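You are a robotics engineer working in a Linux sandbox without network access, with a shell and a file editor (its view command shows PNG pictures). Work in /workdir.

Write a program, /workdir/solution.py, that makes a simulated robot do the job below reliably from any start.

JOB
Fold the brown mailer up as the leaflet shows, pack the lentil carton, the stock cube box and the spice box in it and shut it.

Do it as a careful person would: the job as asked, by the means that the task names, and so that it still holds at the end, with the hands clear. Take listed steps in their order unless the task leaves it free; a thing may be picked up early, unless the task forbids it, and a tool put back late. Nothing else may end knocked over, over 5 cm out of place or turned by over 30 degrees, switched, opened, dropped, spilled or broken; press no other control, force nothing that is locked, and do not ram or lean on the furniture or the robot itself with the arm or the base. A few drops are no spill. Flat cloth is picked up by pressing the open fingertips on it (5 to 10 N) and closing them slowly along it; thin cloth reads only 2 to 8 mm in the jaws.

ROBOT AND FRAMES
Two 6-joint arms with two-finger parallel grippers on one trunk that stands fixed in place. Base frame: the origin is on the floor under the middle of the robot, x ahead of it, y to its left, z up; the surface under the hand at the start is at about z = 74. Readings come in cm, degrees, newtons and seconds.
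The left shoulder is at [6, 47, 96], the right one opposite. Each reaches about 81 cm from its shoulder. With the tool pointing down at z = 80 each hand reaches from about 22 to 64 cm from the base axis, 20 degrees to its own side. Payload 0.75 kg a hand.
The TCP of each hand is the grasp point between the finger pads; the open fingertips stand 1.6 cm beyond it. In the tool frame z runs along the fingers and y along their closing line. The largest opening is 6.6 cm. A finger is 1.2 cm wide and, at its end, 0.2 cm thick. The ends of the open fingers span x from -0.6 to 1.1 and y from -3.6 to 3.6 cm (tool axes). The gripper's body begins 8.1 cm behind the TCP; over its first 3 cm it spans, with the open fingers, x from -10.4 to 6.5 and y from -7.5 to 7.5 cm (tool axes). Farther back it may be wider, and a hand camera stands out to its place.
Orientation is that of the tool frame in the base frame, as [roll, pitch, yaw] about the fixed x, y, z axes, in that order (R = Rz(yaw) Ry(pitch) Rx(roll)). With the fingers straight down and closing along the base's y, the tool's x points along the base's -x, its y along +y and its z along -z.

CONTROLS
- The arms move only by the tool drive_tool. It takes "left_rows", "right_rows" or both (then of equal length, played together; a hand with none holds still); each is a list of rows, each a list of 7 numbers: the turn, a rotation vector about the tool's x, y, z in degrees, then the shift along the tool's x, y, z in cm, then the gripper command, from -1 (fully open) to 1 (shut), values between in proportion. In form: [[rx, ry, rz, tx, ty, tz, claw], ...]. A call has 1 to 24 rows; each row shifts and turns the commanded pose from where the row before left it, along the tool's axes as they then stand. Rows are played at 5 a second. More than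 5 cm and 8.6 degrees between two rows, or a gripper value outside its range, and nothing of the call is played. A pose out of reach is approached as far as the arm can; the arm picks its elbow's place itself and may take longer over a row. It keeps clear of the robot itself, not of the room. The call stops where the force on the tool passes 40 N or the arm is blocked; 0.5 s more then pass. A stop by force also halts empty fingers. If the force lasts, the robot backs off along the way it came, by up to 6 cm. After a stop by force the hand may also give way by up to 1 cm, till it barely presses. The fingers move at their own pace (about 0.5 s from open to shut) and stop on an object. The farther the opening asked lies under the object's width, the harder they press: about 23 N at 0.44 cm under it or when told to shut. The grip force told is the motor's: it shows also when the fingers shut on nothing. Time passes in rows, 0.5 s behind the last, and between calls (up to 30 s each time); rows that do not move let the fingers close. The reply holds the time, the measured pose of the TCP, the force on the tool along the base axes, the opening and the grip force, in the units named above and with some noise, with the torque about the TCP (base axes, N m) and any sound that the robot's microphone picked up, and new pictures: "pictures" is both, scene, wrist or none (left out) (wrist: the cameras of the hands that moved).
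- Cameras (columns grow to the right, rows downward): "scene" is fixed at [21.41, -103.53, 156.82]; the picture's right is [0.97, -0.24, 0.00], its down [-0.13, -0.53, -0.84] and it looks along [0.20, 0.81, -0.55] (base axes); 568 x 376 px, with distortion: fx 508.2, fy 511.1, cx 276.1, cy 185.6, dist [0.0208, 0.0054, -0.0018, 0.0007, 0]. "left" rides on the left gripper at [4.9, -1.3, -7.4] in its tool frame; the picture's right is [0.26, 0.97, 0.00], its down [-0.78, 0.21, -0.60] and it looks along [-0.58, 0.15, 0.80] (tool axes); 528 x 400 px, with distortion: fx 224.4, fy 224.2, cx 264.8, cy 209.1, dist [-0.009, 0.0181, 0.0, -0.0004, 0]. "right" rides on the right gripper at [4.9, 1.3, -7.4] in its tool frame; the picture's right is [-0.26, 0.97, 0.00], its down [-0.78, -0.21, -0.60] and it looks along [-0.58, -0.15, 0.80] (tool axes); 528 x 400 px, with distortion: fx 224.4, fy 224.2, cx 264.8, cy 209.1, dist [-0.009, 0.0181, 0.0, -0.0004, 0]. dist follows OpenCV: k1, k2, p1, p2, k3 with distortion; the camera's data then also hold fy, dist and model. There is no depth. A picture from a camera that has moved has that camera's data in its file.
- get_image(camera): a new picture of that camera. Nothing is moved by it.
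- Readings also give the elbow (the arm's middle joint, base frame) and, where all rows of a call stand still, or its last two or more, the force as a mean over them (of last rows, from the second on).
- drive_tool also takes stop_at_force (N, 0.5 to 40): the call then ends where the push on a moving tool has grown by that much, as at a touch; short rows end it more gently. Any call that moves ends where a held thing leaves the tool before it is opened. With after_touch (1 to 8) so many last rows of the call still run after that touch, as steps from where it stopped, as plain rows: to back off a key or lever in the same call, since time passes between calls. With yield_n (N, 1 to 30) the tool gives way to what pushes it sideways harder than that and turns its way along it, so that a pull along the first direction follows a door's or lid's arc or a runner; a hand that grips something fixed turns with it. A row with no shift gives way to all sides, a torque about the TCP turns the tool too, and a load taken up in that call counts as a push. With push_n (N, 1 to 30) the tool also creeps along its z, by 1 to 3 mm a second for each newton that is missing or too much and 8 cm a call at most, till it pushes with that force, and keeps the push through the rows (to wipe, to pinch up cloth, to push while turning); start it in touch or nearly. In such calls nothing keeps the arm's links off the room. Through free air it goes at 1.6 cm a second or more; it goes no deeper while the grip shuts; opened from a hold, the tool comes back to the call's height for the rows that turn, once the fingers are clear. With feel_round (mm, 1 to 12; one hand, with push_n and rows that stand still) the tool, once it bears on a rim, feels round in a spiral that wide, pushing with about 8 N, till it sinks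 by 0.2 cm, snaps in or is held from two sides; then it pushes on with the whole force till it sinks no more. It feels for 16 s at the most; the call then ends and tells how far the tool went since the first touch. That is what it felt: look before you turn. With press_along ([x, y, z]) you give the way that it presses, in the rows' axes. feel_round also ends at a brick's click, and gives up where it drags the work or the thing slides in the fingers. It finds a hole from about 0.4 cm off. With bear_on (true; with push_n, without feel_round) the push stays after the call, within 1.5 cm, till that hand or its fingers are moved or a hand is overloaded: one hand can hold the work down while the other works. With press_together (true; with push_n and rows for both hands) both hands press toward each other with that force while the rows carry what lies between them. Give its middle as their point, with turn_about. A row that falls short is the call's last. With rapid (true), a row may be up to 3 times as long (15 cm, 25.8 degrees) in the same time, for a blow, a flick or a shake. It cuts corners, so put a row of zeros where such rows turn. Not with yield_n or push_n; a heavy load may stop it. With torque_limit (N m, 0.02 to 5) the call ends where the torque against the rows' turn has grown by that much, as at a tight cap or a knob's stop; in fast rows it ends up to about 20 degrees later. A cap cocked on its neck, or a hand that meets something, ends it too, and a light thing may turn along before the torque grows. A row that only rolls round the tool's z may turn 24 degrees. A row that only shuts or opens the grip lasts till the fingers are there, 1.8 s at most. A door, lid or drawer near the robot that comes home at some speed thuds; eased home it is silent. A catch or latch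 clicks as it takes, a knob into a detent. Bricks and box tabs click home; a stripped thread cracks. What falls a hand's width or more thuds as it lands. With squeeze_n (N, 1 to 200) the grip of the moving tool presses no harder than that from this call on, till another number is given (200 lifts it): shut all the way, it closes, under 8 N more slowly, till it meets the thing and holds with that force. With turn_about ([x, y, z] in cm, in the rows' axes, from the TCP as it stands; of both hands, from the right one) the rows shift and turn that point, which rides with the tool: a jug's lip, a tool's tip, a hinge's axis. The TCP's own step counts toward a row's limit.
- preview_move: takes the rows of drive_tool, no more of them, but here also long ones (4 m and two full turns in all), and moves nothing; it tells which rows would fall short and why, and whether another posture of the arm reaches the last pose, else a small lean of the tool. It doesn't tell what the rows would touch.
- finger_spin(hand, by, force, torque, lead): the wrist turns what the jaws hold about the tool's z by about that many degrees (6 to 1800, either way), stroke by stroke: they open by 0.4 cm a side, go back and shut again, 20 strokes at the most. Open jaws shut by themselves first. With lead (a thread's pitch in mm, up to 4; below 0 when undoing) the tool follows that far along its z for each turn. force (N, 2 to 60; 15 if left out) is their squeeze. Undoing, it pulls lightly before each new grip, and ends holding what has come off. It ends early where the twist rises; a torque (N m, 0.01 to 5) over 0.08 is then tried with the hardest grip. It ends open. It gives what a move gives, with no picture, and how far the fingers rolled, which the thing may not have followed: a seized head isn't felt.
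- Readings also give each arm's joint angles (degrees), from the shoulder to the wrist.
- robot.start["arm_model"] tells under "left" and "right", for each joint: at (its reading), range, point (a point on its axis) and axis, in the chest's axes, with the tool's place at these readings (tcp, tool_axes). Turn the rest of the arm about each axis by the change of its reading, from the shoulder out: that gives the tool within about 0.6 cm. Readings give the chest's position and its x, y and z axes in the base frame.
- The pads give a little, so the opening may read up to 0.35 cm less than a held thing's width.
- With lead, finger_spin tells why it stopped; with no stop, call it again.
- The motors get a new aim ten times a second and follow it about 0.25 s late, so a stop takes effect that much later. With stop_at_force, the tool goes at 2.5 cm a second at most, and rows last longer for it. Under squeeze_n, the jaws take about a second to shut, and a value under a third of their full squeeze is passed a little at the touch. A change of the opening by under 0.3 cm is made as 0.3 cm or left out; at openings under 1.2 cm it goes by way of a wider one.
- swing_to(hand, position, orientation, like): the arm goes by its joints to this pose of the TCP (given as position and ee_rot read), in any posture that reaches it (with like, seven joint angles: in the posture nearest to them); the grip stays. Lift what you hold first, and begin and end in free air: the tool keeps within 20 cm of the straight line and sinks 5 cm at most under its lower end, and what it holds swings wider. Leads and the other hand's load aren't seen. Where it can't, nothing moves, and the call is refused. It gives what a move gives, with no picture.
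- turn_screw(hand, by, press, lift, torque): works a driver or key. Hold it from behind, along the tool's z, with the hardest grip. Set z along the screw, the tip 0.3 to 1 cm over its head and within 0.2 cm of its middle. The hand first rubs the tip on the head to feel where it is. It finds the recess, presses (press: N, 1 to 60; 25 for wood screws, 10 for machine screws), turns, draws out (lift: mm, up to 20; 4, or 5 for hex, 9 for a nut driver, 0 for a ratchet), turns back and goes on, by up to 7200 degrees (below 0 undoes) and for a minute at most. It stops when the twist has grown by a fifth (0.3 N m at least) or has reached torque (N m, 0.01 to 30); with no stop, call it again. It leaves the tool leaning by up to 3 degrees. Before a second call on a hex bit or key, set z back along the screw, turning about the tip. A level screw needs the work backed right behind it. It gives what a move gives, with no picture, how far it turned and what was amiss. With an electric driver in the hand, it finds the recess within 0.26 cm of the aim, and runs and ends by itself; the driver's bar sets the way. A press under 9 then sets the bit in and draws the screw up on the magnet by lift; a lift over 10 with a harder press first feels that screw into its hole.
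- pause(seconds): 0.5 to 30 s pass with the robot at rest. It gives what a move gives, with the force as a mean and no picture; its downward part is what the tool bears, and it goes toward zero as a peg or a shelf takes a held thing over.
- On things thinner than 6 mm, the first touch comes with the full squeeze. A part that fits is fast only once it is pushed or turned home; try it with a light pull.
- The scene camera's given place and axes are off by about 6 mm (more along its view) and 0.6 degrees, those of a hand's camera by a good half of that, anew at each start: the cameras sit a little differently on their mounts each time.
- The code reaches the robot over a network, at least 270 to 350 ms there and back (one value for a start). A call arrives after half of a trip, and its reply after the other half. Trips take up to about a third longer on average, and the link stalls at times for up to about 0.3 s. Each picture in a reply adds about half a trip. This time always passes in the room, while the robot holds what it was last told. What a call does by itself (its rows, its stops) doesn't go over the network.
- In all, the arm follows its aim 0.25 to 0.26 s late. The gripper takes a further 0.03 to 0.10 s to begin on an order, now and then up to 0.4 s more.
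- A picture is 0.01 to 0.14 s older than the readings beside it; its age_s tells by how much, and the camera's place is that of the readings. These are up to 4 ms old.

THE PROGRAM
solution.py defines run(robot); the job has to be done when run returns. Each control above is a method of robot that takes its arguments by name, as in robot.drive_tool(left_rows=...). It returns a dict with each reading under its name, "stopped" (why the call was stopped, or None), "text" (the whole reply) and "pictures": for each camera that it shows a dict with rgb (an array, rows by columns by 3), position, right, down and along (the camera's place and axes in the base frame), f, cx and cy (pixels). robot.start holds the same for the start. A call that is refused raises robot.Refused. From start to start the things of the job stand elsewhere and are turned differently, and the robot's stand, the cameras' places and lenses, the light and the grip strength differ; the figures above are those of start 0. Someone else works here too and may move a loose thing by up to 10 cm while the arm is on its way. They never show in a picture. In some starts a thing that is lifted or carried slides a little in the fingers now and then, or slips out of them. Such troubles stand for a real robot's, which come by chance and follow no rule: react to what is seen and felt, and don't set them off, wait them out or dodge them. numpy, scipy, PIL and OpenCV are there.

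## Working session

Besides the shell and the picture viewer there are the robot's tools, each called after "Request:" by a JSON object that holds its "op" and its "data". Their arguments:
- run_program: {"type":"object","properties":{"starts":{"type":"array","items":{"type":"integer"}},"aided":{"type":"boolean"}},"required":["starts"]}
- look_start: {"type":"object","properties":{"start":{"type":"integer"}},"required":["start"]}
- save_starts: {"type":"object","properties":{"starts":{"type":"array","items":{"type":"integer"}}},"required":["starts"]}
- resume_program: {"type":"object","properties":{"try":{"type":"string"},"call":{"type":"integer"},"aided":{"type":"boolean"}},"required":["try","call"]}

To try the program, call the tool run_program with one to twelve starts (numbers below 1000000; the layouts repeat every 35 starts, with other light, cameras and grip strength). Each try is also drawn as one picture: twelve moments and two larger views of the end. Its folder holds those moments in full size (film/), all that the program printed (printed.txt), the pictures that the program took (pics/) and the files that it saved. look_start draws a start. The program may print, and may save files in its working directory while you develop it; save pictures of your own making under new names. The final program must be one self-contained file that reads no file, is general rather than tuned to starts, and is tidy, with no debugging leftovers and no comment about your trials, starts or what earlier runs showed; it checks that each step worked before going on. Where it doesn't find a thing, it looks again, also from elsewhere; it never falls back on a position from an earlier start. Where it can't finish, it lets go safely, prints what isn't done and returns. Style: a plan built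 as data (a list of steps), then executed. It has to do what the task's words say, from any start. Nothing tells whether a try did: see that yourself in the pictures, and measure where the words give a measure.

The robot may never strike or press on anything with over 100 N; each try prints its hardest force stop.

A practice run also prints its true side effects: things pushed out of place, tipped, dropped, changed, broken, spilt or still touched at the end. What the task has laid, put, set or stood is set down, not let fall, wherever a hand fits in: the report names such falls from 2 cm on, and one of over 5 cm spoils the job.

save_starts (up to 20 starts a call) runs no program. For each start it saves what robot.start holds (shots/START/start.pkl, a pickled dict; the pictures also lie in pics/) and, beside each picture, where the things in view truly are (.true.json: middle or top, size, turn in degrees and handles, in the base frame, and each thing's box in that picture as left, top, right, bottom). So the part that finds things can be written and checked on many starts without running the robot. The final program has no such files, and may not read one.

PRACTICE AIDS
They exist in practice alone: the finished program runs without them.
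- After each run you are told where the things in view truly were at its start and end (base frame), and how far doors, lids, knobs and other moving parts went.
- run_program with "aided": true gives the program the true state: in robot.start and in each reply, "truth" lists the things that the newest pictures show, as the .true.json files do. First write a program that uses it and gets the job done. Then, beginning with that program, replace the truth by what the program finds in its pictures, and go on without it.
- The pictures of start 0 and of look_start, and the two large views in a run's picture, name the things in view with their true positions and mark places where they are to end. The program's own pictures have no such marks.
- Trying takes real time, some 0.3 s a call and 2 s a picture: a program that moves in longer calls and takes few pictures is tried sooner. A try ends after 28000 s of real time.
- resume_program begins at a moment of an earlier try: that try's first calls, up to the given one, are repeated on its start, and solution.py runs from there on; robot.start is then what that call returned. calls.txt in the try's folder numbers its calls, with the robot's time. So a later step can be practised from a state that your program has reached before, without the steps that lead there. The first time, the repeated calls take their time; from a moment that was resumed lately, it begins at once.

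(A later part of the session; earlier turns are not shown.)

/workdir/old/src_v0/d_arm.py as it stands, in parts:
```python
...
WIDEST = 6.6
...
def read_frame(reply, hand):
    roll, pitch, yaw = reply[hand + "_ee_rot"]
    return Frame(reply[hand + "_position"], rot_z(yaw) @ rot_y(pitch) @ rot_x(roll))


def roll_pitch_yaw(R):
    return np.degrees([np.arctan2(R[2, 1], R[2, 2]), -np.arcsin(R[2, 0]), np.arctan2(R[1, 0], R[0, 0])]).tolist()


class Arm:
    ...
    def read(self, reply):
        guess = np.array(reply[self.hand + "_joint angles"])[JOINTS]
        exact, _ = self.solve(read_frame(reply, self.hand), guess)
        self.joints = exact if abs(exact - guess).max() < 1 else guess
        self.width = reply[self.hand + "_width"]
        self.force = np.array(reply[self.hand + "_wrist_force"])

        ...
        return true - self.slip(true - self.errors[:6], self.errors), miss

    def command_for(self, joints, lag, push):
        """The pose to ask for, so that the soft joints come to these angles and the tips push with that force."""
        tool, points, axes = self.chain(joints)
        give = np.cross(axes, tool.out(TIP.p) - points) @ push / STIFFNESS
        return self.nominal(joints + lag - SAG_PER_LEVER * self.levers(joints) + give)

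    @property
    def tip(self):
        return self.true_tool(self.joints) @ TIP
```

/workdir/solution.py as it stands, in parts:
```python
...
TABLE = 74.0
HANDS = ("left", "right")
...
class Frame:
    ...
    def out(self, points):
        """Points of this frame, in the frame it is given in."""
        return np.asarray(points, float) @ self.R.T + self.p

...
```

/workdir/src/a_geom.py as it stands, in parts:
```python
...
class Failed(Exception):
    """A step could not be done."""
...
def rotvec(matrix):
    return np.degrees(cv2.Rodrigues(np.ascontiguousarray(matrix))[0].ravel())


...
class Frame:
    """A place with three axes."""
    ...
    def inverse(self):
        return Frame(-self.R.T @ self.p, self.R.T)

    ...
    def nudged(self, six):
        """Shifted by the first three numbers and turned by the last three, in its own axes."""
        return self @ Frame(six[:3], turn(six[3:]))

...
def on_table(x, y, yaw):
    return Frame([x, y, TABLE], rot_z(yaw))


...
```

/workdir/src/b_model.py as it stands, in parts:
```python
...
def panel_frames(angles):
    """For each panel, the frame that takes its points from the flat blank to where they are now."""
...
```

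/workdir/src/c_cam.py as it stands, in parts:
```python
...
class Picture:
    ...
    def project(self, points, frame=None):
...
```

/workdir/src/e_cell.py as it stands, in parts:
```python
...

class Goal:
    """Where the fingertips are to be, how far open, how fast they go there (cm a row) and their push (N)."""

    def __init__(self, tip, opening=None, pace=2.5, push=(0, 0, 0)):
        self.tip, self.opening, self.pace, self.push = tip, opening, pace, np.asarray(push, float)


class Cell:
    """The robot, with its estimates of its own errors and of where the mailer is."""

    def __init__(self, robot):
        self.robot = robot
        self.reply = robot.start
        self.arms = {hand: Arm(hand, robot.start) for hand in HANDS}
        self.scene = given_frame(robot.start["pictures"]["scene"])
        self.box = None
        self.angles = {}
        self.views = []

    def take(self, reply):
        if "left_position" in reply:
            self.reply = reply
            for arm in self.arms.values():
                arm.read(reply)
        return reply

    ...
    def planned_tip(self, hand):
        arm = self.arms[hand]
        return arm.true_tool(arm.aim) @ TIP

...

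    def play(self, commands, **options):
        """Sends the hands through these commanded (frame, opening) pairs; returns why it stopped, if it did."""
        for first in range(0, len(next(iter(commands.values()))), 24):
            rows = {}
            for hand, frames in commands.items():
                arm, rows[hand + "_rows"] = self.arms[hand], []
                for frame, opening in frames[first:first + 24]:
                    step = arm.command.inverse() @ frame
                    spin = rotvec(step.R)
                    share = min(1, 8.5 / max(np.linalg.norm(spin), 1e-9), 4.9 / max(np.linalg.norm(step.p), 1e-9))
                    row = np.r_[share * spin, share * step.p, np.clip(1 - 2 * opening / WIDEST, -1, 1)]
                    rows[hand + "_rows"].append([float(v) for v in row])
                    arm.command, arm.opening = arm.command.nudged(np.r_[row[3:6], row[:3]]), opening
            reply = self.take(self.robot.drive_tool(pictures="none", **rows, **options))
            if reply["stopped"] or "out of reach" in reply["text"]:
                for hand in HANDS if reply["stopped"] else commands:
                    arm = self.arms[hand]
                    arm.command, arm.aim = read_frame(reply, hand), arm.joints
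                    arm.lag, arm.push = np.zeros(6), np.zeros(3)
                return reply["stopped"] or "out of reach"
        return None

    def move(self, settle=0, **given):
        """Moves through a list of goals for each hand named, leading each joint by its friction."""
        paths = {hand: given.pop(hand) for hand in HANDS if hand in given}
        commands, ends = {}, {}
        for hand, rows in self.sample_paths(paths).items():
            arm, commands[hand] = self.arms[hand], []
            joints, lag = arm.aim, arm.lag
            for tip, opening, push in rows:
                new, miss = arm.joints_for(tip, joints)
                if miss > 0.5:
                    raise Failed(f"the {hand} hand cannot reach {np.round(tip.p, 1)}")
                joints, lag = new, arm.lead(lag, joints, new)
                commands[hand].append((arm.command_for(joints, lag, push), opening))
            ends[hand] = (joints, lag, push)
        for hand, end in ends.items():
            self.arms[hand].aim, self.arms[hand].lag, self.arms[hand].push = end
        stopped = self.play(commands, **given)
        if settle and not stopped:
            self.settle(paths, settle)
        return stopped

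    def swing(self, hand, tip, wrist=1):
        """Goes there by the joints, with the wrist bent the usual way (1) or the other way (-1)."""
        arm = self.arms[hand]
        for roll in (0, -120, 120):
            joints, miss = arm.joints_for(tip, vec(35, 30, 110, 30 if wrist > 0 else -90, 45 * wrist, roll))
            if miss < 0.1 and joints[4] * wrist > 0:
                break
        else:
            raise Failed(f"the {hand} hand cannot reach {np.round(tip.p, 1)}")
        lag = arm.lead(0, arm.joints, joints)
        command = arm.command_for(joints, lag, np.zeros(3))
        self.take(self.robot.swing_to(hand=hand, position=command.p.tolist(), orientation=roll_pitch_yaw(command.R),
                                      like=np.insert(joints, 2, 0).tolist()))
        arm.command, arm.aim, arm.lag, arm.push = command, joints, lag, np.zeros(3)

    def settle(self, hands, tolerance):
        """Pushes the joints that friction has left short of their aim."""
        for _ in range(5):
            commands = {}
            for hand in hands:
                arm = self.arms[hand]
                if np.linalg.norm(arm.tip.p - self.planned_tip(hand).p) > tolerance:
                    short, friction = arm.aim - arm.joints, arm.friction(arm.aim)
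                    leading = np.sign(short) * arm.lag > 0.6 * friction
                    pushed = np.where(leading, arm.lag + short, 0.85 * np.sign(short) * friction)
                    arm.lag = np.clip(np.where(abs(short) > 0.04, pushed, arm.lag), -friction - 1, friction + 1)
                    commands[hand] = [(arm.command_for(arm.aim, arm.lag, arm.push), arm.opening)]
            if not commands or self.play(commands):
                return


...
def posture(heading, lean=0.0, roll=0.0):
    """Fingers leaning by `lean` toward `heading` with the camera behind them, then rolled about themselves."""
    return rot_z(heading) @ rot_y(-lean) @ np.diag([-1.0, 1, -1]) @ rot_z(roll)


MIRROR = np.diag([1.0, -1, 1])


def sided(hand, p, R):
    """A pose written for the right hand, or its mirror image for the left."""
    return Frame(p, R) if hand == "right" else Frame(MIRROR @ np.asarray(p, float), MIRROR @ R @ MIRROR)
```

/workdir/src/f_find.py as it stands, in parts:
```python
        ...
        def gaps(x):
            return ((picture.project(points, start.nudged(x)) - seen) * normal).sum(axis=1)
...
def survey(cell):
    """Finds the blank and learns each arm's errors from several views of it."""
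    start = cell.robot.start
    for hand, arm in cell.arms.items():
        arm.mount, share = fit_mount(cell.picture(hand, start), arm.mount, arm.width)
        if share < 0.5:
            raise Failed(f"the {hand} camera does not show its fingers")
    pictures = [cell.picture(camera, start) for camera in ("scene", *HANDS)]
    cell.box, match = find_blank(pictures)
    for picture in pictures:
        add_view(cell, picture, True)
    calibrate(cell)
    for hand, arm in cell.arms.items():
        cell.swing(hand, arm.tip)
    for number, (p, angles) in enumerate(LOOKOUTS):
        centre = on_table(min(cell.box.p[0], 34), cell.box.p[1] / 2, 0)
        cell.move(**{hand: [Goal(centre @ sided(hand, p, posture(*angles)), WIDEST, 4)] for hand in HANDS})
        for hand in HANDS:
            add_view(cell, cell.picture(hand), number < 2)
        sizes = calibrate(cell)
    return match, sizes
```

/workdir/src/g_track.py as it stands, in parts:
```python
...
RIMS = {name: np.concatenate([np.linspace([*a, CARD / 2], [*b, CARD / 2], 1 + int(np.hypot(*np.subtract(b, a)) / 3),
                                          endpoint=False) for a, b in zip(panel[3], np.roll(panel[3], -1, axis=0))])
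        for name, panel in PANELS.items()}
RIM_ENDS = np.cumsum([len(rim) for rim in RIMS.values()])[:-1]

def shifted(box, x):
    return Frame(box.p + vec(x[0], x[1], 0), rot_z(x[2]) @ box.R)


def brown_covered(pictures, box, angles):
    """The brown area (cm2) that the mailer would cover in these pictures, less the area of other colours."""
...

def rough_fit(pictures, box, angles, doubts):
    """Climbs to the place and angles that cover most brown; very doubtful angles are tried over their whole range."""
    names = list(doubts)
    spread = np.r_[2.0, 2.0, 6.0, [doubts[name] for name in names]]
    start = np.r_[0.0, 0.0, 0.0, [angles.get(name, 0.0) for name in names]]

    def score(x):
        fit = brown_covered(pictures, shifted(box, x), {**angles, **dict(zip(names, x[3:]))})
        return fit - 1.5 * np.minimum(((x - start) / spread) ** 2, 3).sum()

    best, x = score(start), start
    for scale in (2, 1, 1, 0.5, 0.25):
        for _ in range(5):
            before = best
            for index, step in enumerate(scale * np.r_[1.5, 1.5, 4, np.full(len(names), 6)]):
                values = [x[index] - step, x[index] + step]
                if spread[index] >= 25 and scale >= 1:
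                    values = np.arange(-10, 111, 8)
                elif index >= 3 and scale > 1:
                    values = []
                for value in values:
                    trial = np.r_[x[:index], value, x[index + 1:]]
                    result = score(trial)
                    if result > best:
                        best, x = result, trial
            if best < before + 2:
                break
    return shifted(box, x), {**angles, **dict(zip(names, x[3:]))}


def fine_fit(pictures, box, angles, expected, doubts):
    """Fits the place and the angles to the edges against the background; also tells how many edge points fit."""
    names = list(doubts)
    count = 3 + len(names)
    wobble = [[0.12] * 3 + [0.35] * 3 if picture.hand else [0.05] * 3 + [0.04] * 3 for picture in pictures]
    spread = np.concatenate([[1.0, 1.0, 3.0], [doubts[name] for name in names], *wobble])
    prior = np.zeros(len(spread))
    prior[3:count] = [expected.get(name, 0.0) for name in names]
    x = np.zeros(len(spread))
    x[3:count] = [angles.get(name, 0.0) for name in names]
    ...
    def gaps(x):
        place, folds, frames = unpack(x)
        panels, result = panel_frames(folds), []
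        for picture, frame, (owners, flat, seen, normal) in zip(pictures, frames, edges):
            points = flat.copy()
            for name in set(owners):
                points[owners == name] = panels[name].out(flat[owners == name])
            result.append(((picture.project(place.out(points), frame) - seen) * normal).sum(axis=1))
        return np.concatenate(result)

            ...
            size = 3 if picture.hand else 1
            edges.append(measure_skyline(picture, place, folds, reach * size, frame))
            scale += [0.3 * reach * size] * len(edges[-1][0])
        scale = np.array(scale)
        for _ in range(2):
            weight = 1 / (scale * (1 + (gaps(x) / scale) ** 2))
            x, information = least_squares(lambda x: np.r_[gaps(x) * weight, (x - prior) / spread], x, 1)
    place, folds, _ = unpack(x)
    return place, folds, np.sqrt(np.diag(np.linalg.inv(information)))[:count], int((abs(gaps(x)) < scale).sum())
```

View /workdir/v/a.png

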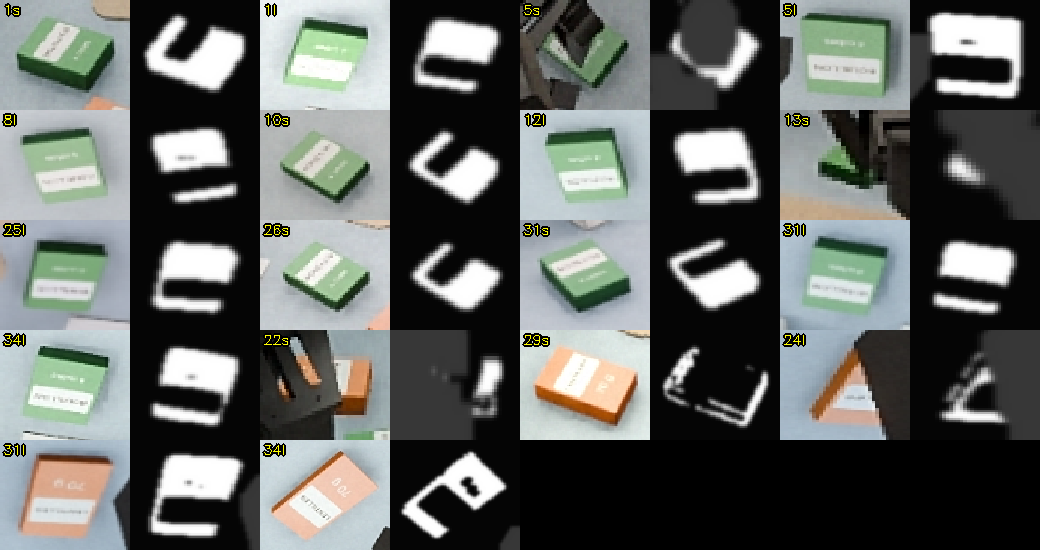

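```bash
cd /workdir && python3 - <<'E'
p='src/e_cell.py'; s=open(p).read()
a=s.index('class Goal:'); b=s.index('class Cell:')
s=s[:a]+'''class Stopped(Failed):
    """A move ended early."""


class Goal(NamedTuple):
    """Where the fingertips are to be, how far open, how fast they go there (cm a row) and their push (N)."""
    tip: Frame
    opening: float = None
    pace: float = 2.5
    push: np.ndarray = np.zeros(3)


'''+s[b:]
s=s.replace('''        self.scene = given''','''        self.hands = {hand: Hand(self, hand) for hand in HANDS}
        self.scene = given''')
s=s.replace('''        self.views = []
''','''        self.views = []
        self.clicks = 0
''')
s=s.replace('''        if "left_position" in reply:
''','''        self.clicks += "".join(re.findall("heard: .*", reply.get("text", ""))).count("click")
        if "left_position" in reply:
''')
a=s.index('    def play('); b=s.index('    def move(')
s=s[:a]+'''    def play(self, commands, carrying=False, **options):
        """Sends the hands through these commanded (frame, opening) pairs.

        Card may slide out of the fingers on the way; the move then goes on from where it stopped.
        """
        while any(commands.values()):
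            rows = {hand + "_rows": [self.arms[hand].row_to(*command) for command in frames[:24]]
                    for hand, frames in commands.items()}
            reply = self.take(self.robot.drive_tool(pictures="none", **rows, **options))
            played = 24
            if reply["stopped"] or "out of reach" in reply["text"]:
                slid = re.search(r"row (\\d+).*held thing left", reply["stopped"] or "")
                count = len(next(iter(commands.values())))
                commands = {hand: commands.get(hand, [(arm.command, arm.opening)] * count)
                            for hand, arm in self.arms.items()}
                for hand, arm in self.arms.items():
                    arm.command = read_frame(reply, hand) if reply["stopped"] else arm.command
                if carrying or not slid:
                    for arm in self.arms.values():
                        arm.aim, arm.lag, arm.push = arm.joints, np.zeros(6), np.zeros(3)
                    raise Stopped(reply["stopped"] or "a pose was out of reach")
                played = int(slid.group(1)) - 1
            commands = {hand: frames[played:] for hand, frames in commands.items()}

'''+s[b:]
s=s.replace('''        stopped = self.play(commands, **given)
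        if settle and not stopped:
            self.settle(paths, settle)
        return stopped
''','''        self.play(commands, **given)
        if settle:
            self.settle(paths, settle)
''')
s=s.replace('''            if not commands or self.play(commands):
                return
''','''            if not commands:
                return
            self.play(commands)
''')
s=s.replace('''        self.take(self.robot.swing_to(hand=hand, position=command.p.tolist(), orientation=roll_pitch_yaw(command.R),
                                      like=np.insert(joints, 2, 0).tolist()))
        arm.command, arm.aim, arm.lag, arm.push = command, joints, lag, np.zeros(3)
''','''        reply = self.take(self.robot.swing_to(hand=hand, position=command.p.tolist(),
                                              orientation=roll_pitch_yaw(command.R),
                                              like=np.insert(joints, 2, 0).tolist()))
        arm.command, arm.aim, arm.lag, arm.push = command, joints, lag, np.zeros(3)
        if reply["stopped"]:
            self.forget_aims()
            raise Stopped(reply["stopped"])

    def forget_aims(self):
        """After a stop both arms are told to stay where they are."""
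        for hand, arm in self.arms.items():
            arm.command, arm.aim = read_frame(self.reply, hand), arm.joints
            arm.lag, arm.push = np.zeros(6), np.zeros(3)
''')
s=s.replace('''                count = len(next(iter(commands.values())))
                commands = {hand: commands.get(hand, [(arm.command, arm.opening)] * count)
                            for hand, arm in self.arms.items()}
                for hand, arm in self.arms.items():
                    arm.command = read_frame(reply, hand) if reply["stopped"] else arm.command
                if carrying or not slid:
                    for arm in self.arms.values():
                        arm.aim, arm.lag, arm.push = arm.joints, np.zeros(6), np.zeros(3)
                    raise Stopped(reply["stopped"] or "a pose was out of reach")
                played = int(slid.group(1)) - 1
''','''                if carrying or not slid:
                    self.forget_aims()
                    raise Stopped(reply["stopped"] or "a pose was out of reach")
                played, count = int(slid.group(1)) - 1, max(map(len, commands.values()))
                for hand, arm in self.arms.items():
                    commands.setdefault(hand, [(arm.command, arm.opening)] * count)
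                    arm.command = read_frame(reply, hand)
''')
a=s.index('MIRROR = ')
s=s[:a]+'''MIRROR = np.diag([1.0, -1, 1])


class Hand:
    """One hand at the mailer.  Poses are written for the right hand and mirrored for the left."""

    def __init__(self, cell, name):
        self.cell, self.name, self.arm = cell, name, cell.arms[name]
        self.mirror = np.eye(3) if name == "right" else MIRROR

    @property
    def other(self):
        return self.cell.hands["left" if self.name == "right" else "right"]

    def at(self, p, axes, opening=None, pace=2.5, push=(0, 0, 0), finger=None, frame=None):
        """A goal in the mailer's frame for the point between the tips, or for the tip that lies toward `finger`."""
        frame = frame or self.cell.box
        R = axes if np.ndim(axes) == 2 else posture(*axes)
        if finger is not None:
            p = p - np.sign(R[:, 1] @ finger) * R[:, 1] * opening / 2
        tip = Frame(self.mirror @ p, self.mirror @ R @ self.mirror)
        return Goal(frame @ tip, opening, pace, frame.R @ self.mirror @ push)

    def here(self, shift=(0, 0, 0), opening=None, pace=2.5, push=(0, 0, 0), back=0.0):
        """A goal next to the present aim: shifted in the mailer's axes, and drawn back along the fingers."""
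        tip, axes = self.cell.planned_tip(self.name), self.cell.box.R @ self.mirror
        return Goal(Frame(tip.p + axes @ shift - back * tip.R[:, 2], tip.R), opening, pace, axes @ push)

    def finger_height(self, finger):
        """How high over the table the tip is that lies toward `finger`."""
        tip = self.arm.tip
        side = np.sign(tip.R[:, 1] @ self.cell.box.R @ self.mirror @ finger)
        return tip.out(side * Y * self.arm.width / 2)[2] - TABLE

    def go(self, *goals, **options):
        self.cell.move(**{self.name: goals}, **options)

    def swing(self, goal, wrist=1):
        self.cell.swing(self.name, goal.tip, wrist)


def both(cell, path, **options):
    """Moves both hands along the same path, mirrored."""
    cell.move(**{name: path(hand) for name, hand in cell.hands.items()}, **options)
'''
s=s.replace('''        self.angles = {}
''','''        self.angles = {}
        self.goods = {}
''')
open(p,'w').write(s)

p='src/d_arm.py'; s=open(p).read()
s=s.replace('''    @property
    def tip(self):''','''    def row_to(self, frame, opening):
        """The row of drive_tool that takes the command there, or as far as one row may."""
        step = self.command.inverse() @ frame
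        spin = rotvec(step.R)
        share = min(1, 8.5 / max(np.linalg.norm(spin), 1e-9), 4.9 / max(np.linalg.norm(step.p), 1e-9))
        self.command, self.opening = self.command.nudged(share * np.r_[step.p, spin]), opening
        return np.r_[share * spin, share * step.p, np.clip(1 - 2 * opening / WIDEST, -1, 1)].tolist()

    @property
    def tip(self):''')
open(p,'w').write(s)

p='src/f_find.py'; s=open(p).read()
s=s.replace("cell.move(**{hand: [Goal(centre @ sided(hand, p, posture(*angles)), WIDEST, 4)] for hand in HANDS})","both(cell, lambda hand: [hand.at(p, angles, WIDEST, 4, frame=centre)])")
open(p,'w').write(s)

p='src/g_track.py'; s=open(p).read()
a=s.index('def shifted('); b=s.index('def rough_fit')
s=s[:a]+'''def mailer_rims(box, angles):
    frames = panel_frames(angles)
    return box.out(np.concatenate([frames[name].out(rim) for name, rim in RIMS.items()]))


def mailer_mask(picture, rims, shrink=1):
    """The pixels that the mailer covers, in the picture shrunk by that factor."""
    mask = np.zeros(picture.grey[::shrink, ::shrink].shape, np.uint8)
    for rim in np.split(np.round(16 / shrink * picture.project(rims)).astype(np.int32), RIM_ENDS):
        cv2.fillPoly(mask, [rim], 1, shift=4)
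    return mask


'''+s[b:]
s=s.replace('''    def score(x):
        fit = brown_covered(pictures, shifted(box, x), {**angles, **dict(zip(names, x[3:]))})
''','''    browns = [picture.brown[::2, ::2] * (2 * np.linalg.norm(picture.frame.p - box.p) / picture.focal[0]) ** 2
              for picture in pictures]

    def score(x):
        rims = mailer_rims(box.shifted(*x[:3]), {**angles, **dict(zip(names, x[3:]))})
        fit = sum(brown[mailer_mask(picture, rims, 2) > 0].sum() for picture, brown in zip(pictures, browns))
''').replace("return shifted(box, x),","return box.shifted(*x[:3]),")
s=s.replace("for picture, frame, (owners, flat, seen, normal) in zip","for picture, frame, (owners, flat, seen, normal, _) in zip")
s=s.replace('also tells how many edge points fit."""','also tells what share of them fits."""')
s=s.replace('''    return place, folds, np.sqrt(np.diag(np.linalg.inv(information)))[:count], int((abs(gaps(x)) < scale).sum())
''','''    return place, folds, (abs(gaps(x)) < scale).sum() / max(80, sum(edge[4] for edge in edges))


READY = [((-7, -21, 15), (75, 10, 0)), ((-3, -25, 11), (95, 30, 0)), ((-8, -13, 21), (30, 0, 0))]


def make_ready(hand, number=0):
    """Takes a hand that is in free air to where its camera sees the mailer."""
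    centre = on_table(np.clip(hand.cell.box.p[0], 32, 42), np.clip(hand.cell.box.p[1], -4, 8), 0)
    goal = hand.at(*READY[number], WIDEST, frame=centre)
    hand.swing(goal)
    if hand.arm.opening < WIDEST:
        hand.go(goal)


def look(cell, expected=None, hands=HANDS):
    """Finds the mailer's place and folds anew; the folds in `expected` have just been worked on."""
    angles = {**cell.angles, **(expected or {})}
    doubts = {name: 30 if name in (expected or {}) else 4 for name in angles}
    for number in range(len(READY)):
        for hand in hands:
            make_ready(cell.hands[hand], number)
        pictures = [cell.picture(camera) for camera in ("scene", *hands)]
        for x, y in ((0, 0), (7, 0), (-7, 0), (0, 7), (0, -7)):
            box, folds = rough_fit(pictures, cell.box.shifted(x, y, 0), angles, doubts)
            box, folds, share = fine_fit(pictures, box, folds, angles, doubts)
            if share > 0.5:
                cell.box, cell.angles = box, folds
                return pictures
    raise Failed("the mailer cannot be made out")
''')
open(p,'w').write(s)
E
sed -n '/^def rough_fit/,/^def fine_fit/p' src/g_track.py
```

```text
def rough_fit(pictures, box, angles, doubts):
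    """Climbs to the place and angles that cover most brown; very doubtful angles are tried over their whole range."""
    names = list(doubts)
    spread = np.r_[2.0, 2.0, 6.0, [doubts[name] for name in names]]
    start = np.r_[0.0, 0.0, 0.0, [angles.get(name, 0.0) for name in names]]

    browns = [picture.brown[::2, ::2] * (2 * np.linalg.norm(picture.frame.p - box.p) / picture.focal[0]) ** 2
              for picture in pictures]

    def score(x):
        rims = mailer_rims(box.shifted(*x[:3]), {**angles, **dict(zip(names, x[3:]))})
        fit = sum(brown[mailer_mask(picture, rims, 2) > 0].sum() for picture, brown in zip(pictures, browns))
        return fit - 1.5 * np.minimum(((x - start) / spread) ** 2, 3).sum()

    best, x = score(start), start
    for scale in (2, 1, 1, 0.5, 0.25):
        for _ in range(5):
            before = best
            for index, step in enumerate(scale * np.r_[1.5, 1.5, 4, np.full(len(names), 6)]):
                values = [x[index] - step, x[index] + step]
                if spread[index] >= 25 and scale >= 1:
                    values = np.arange(-10, 111, 8)
                elif index >= 3 and scale > 1:
                    values = []
                for value in values:
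                    trial = np.r_[x[:index], value, x[index + 1:]]
                    result = score(trial)
                    if result > best:
                        best, x = result, trial
            if best < before + 2:
                break
    return box.shifted(*x[:3]), {**angles, **dict(zip(names, x[3:]))}


def fine_fit(pictures, box, angles, expected, doubts):
```

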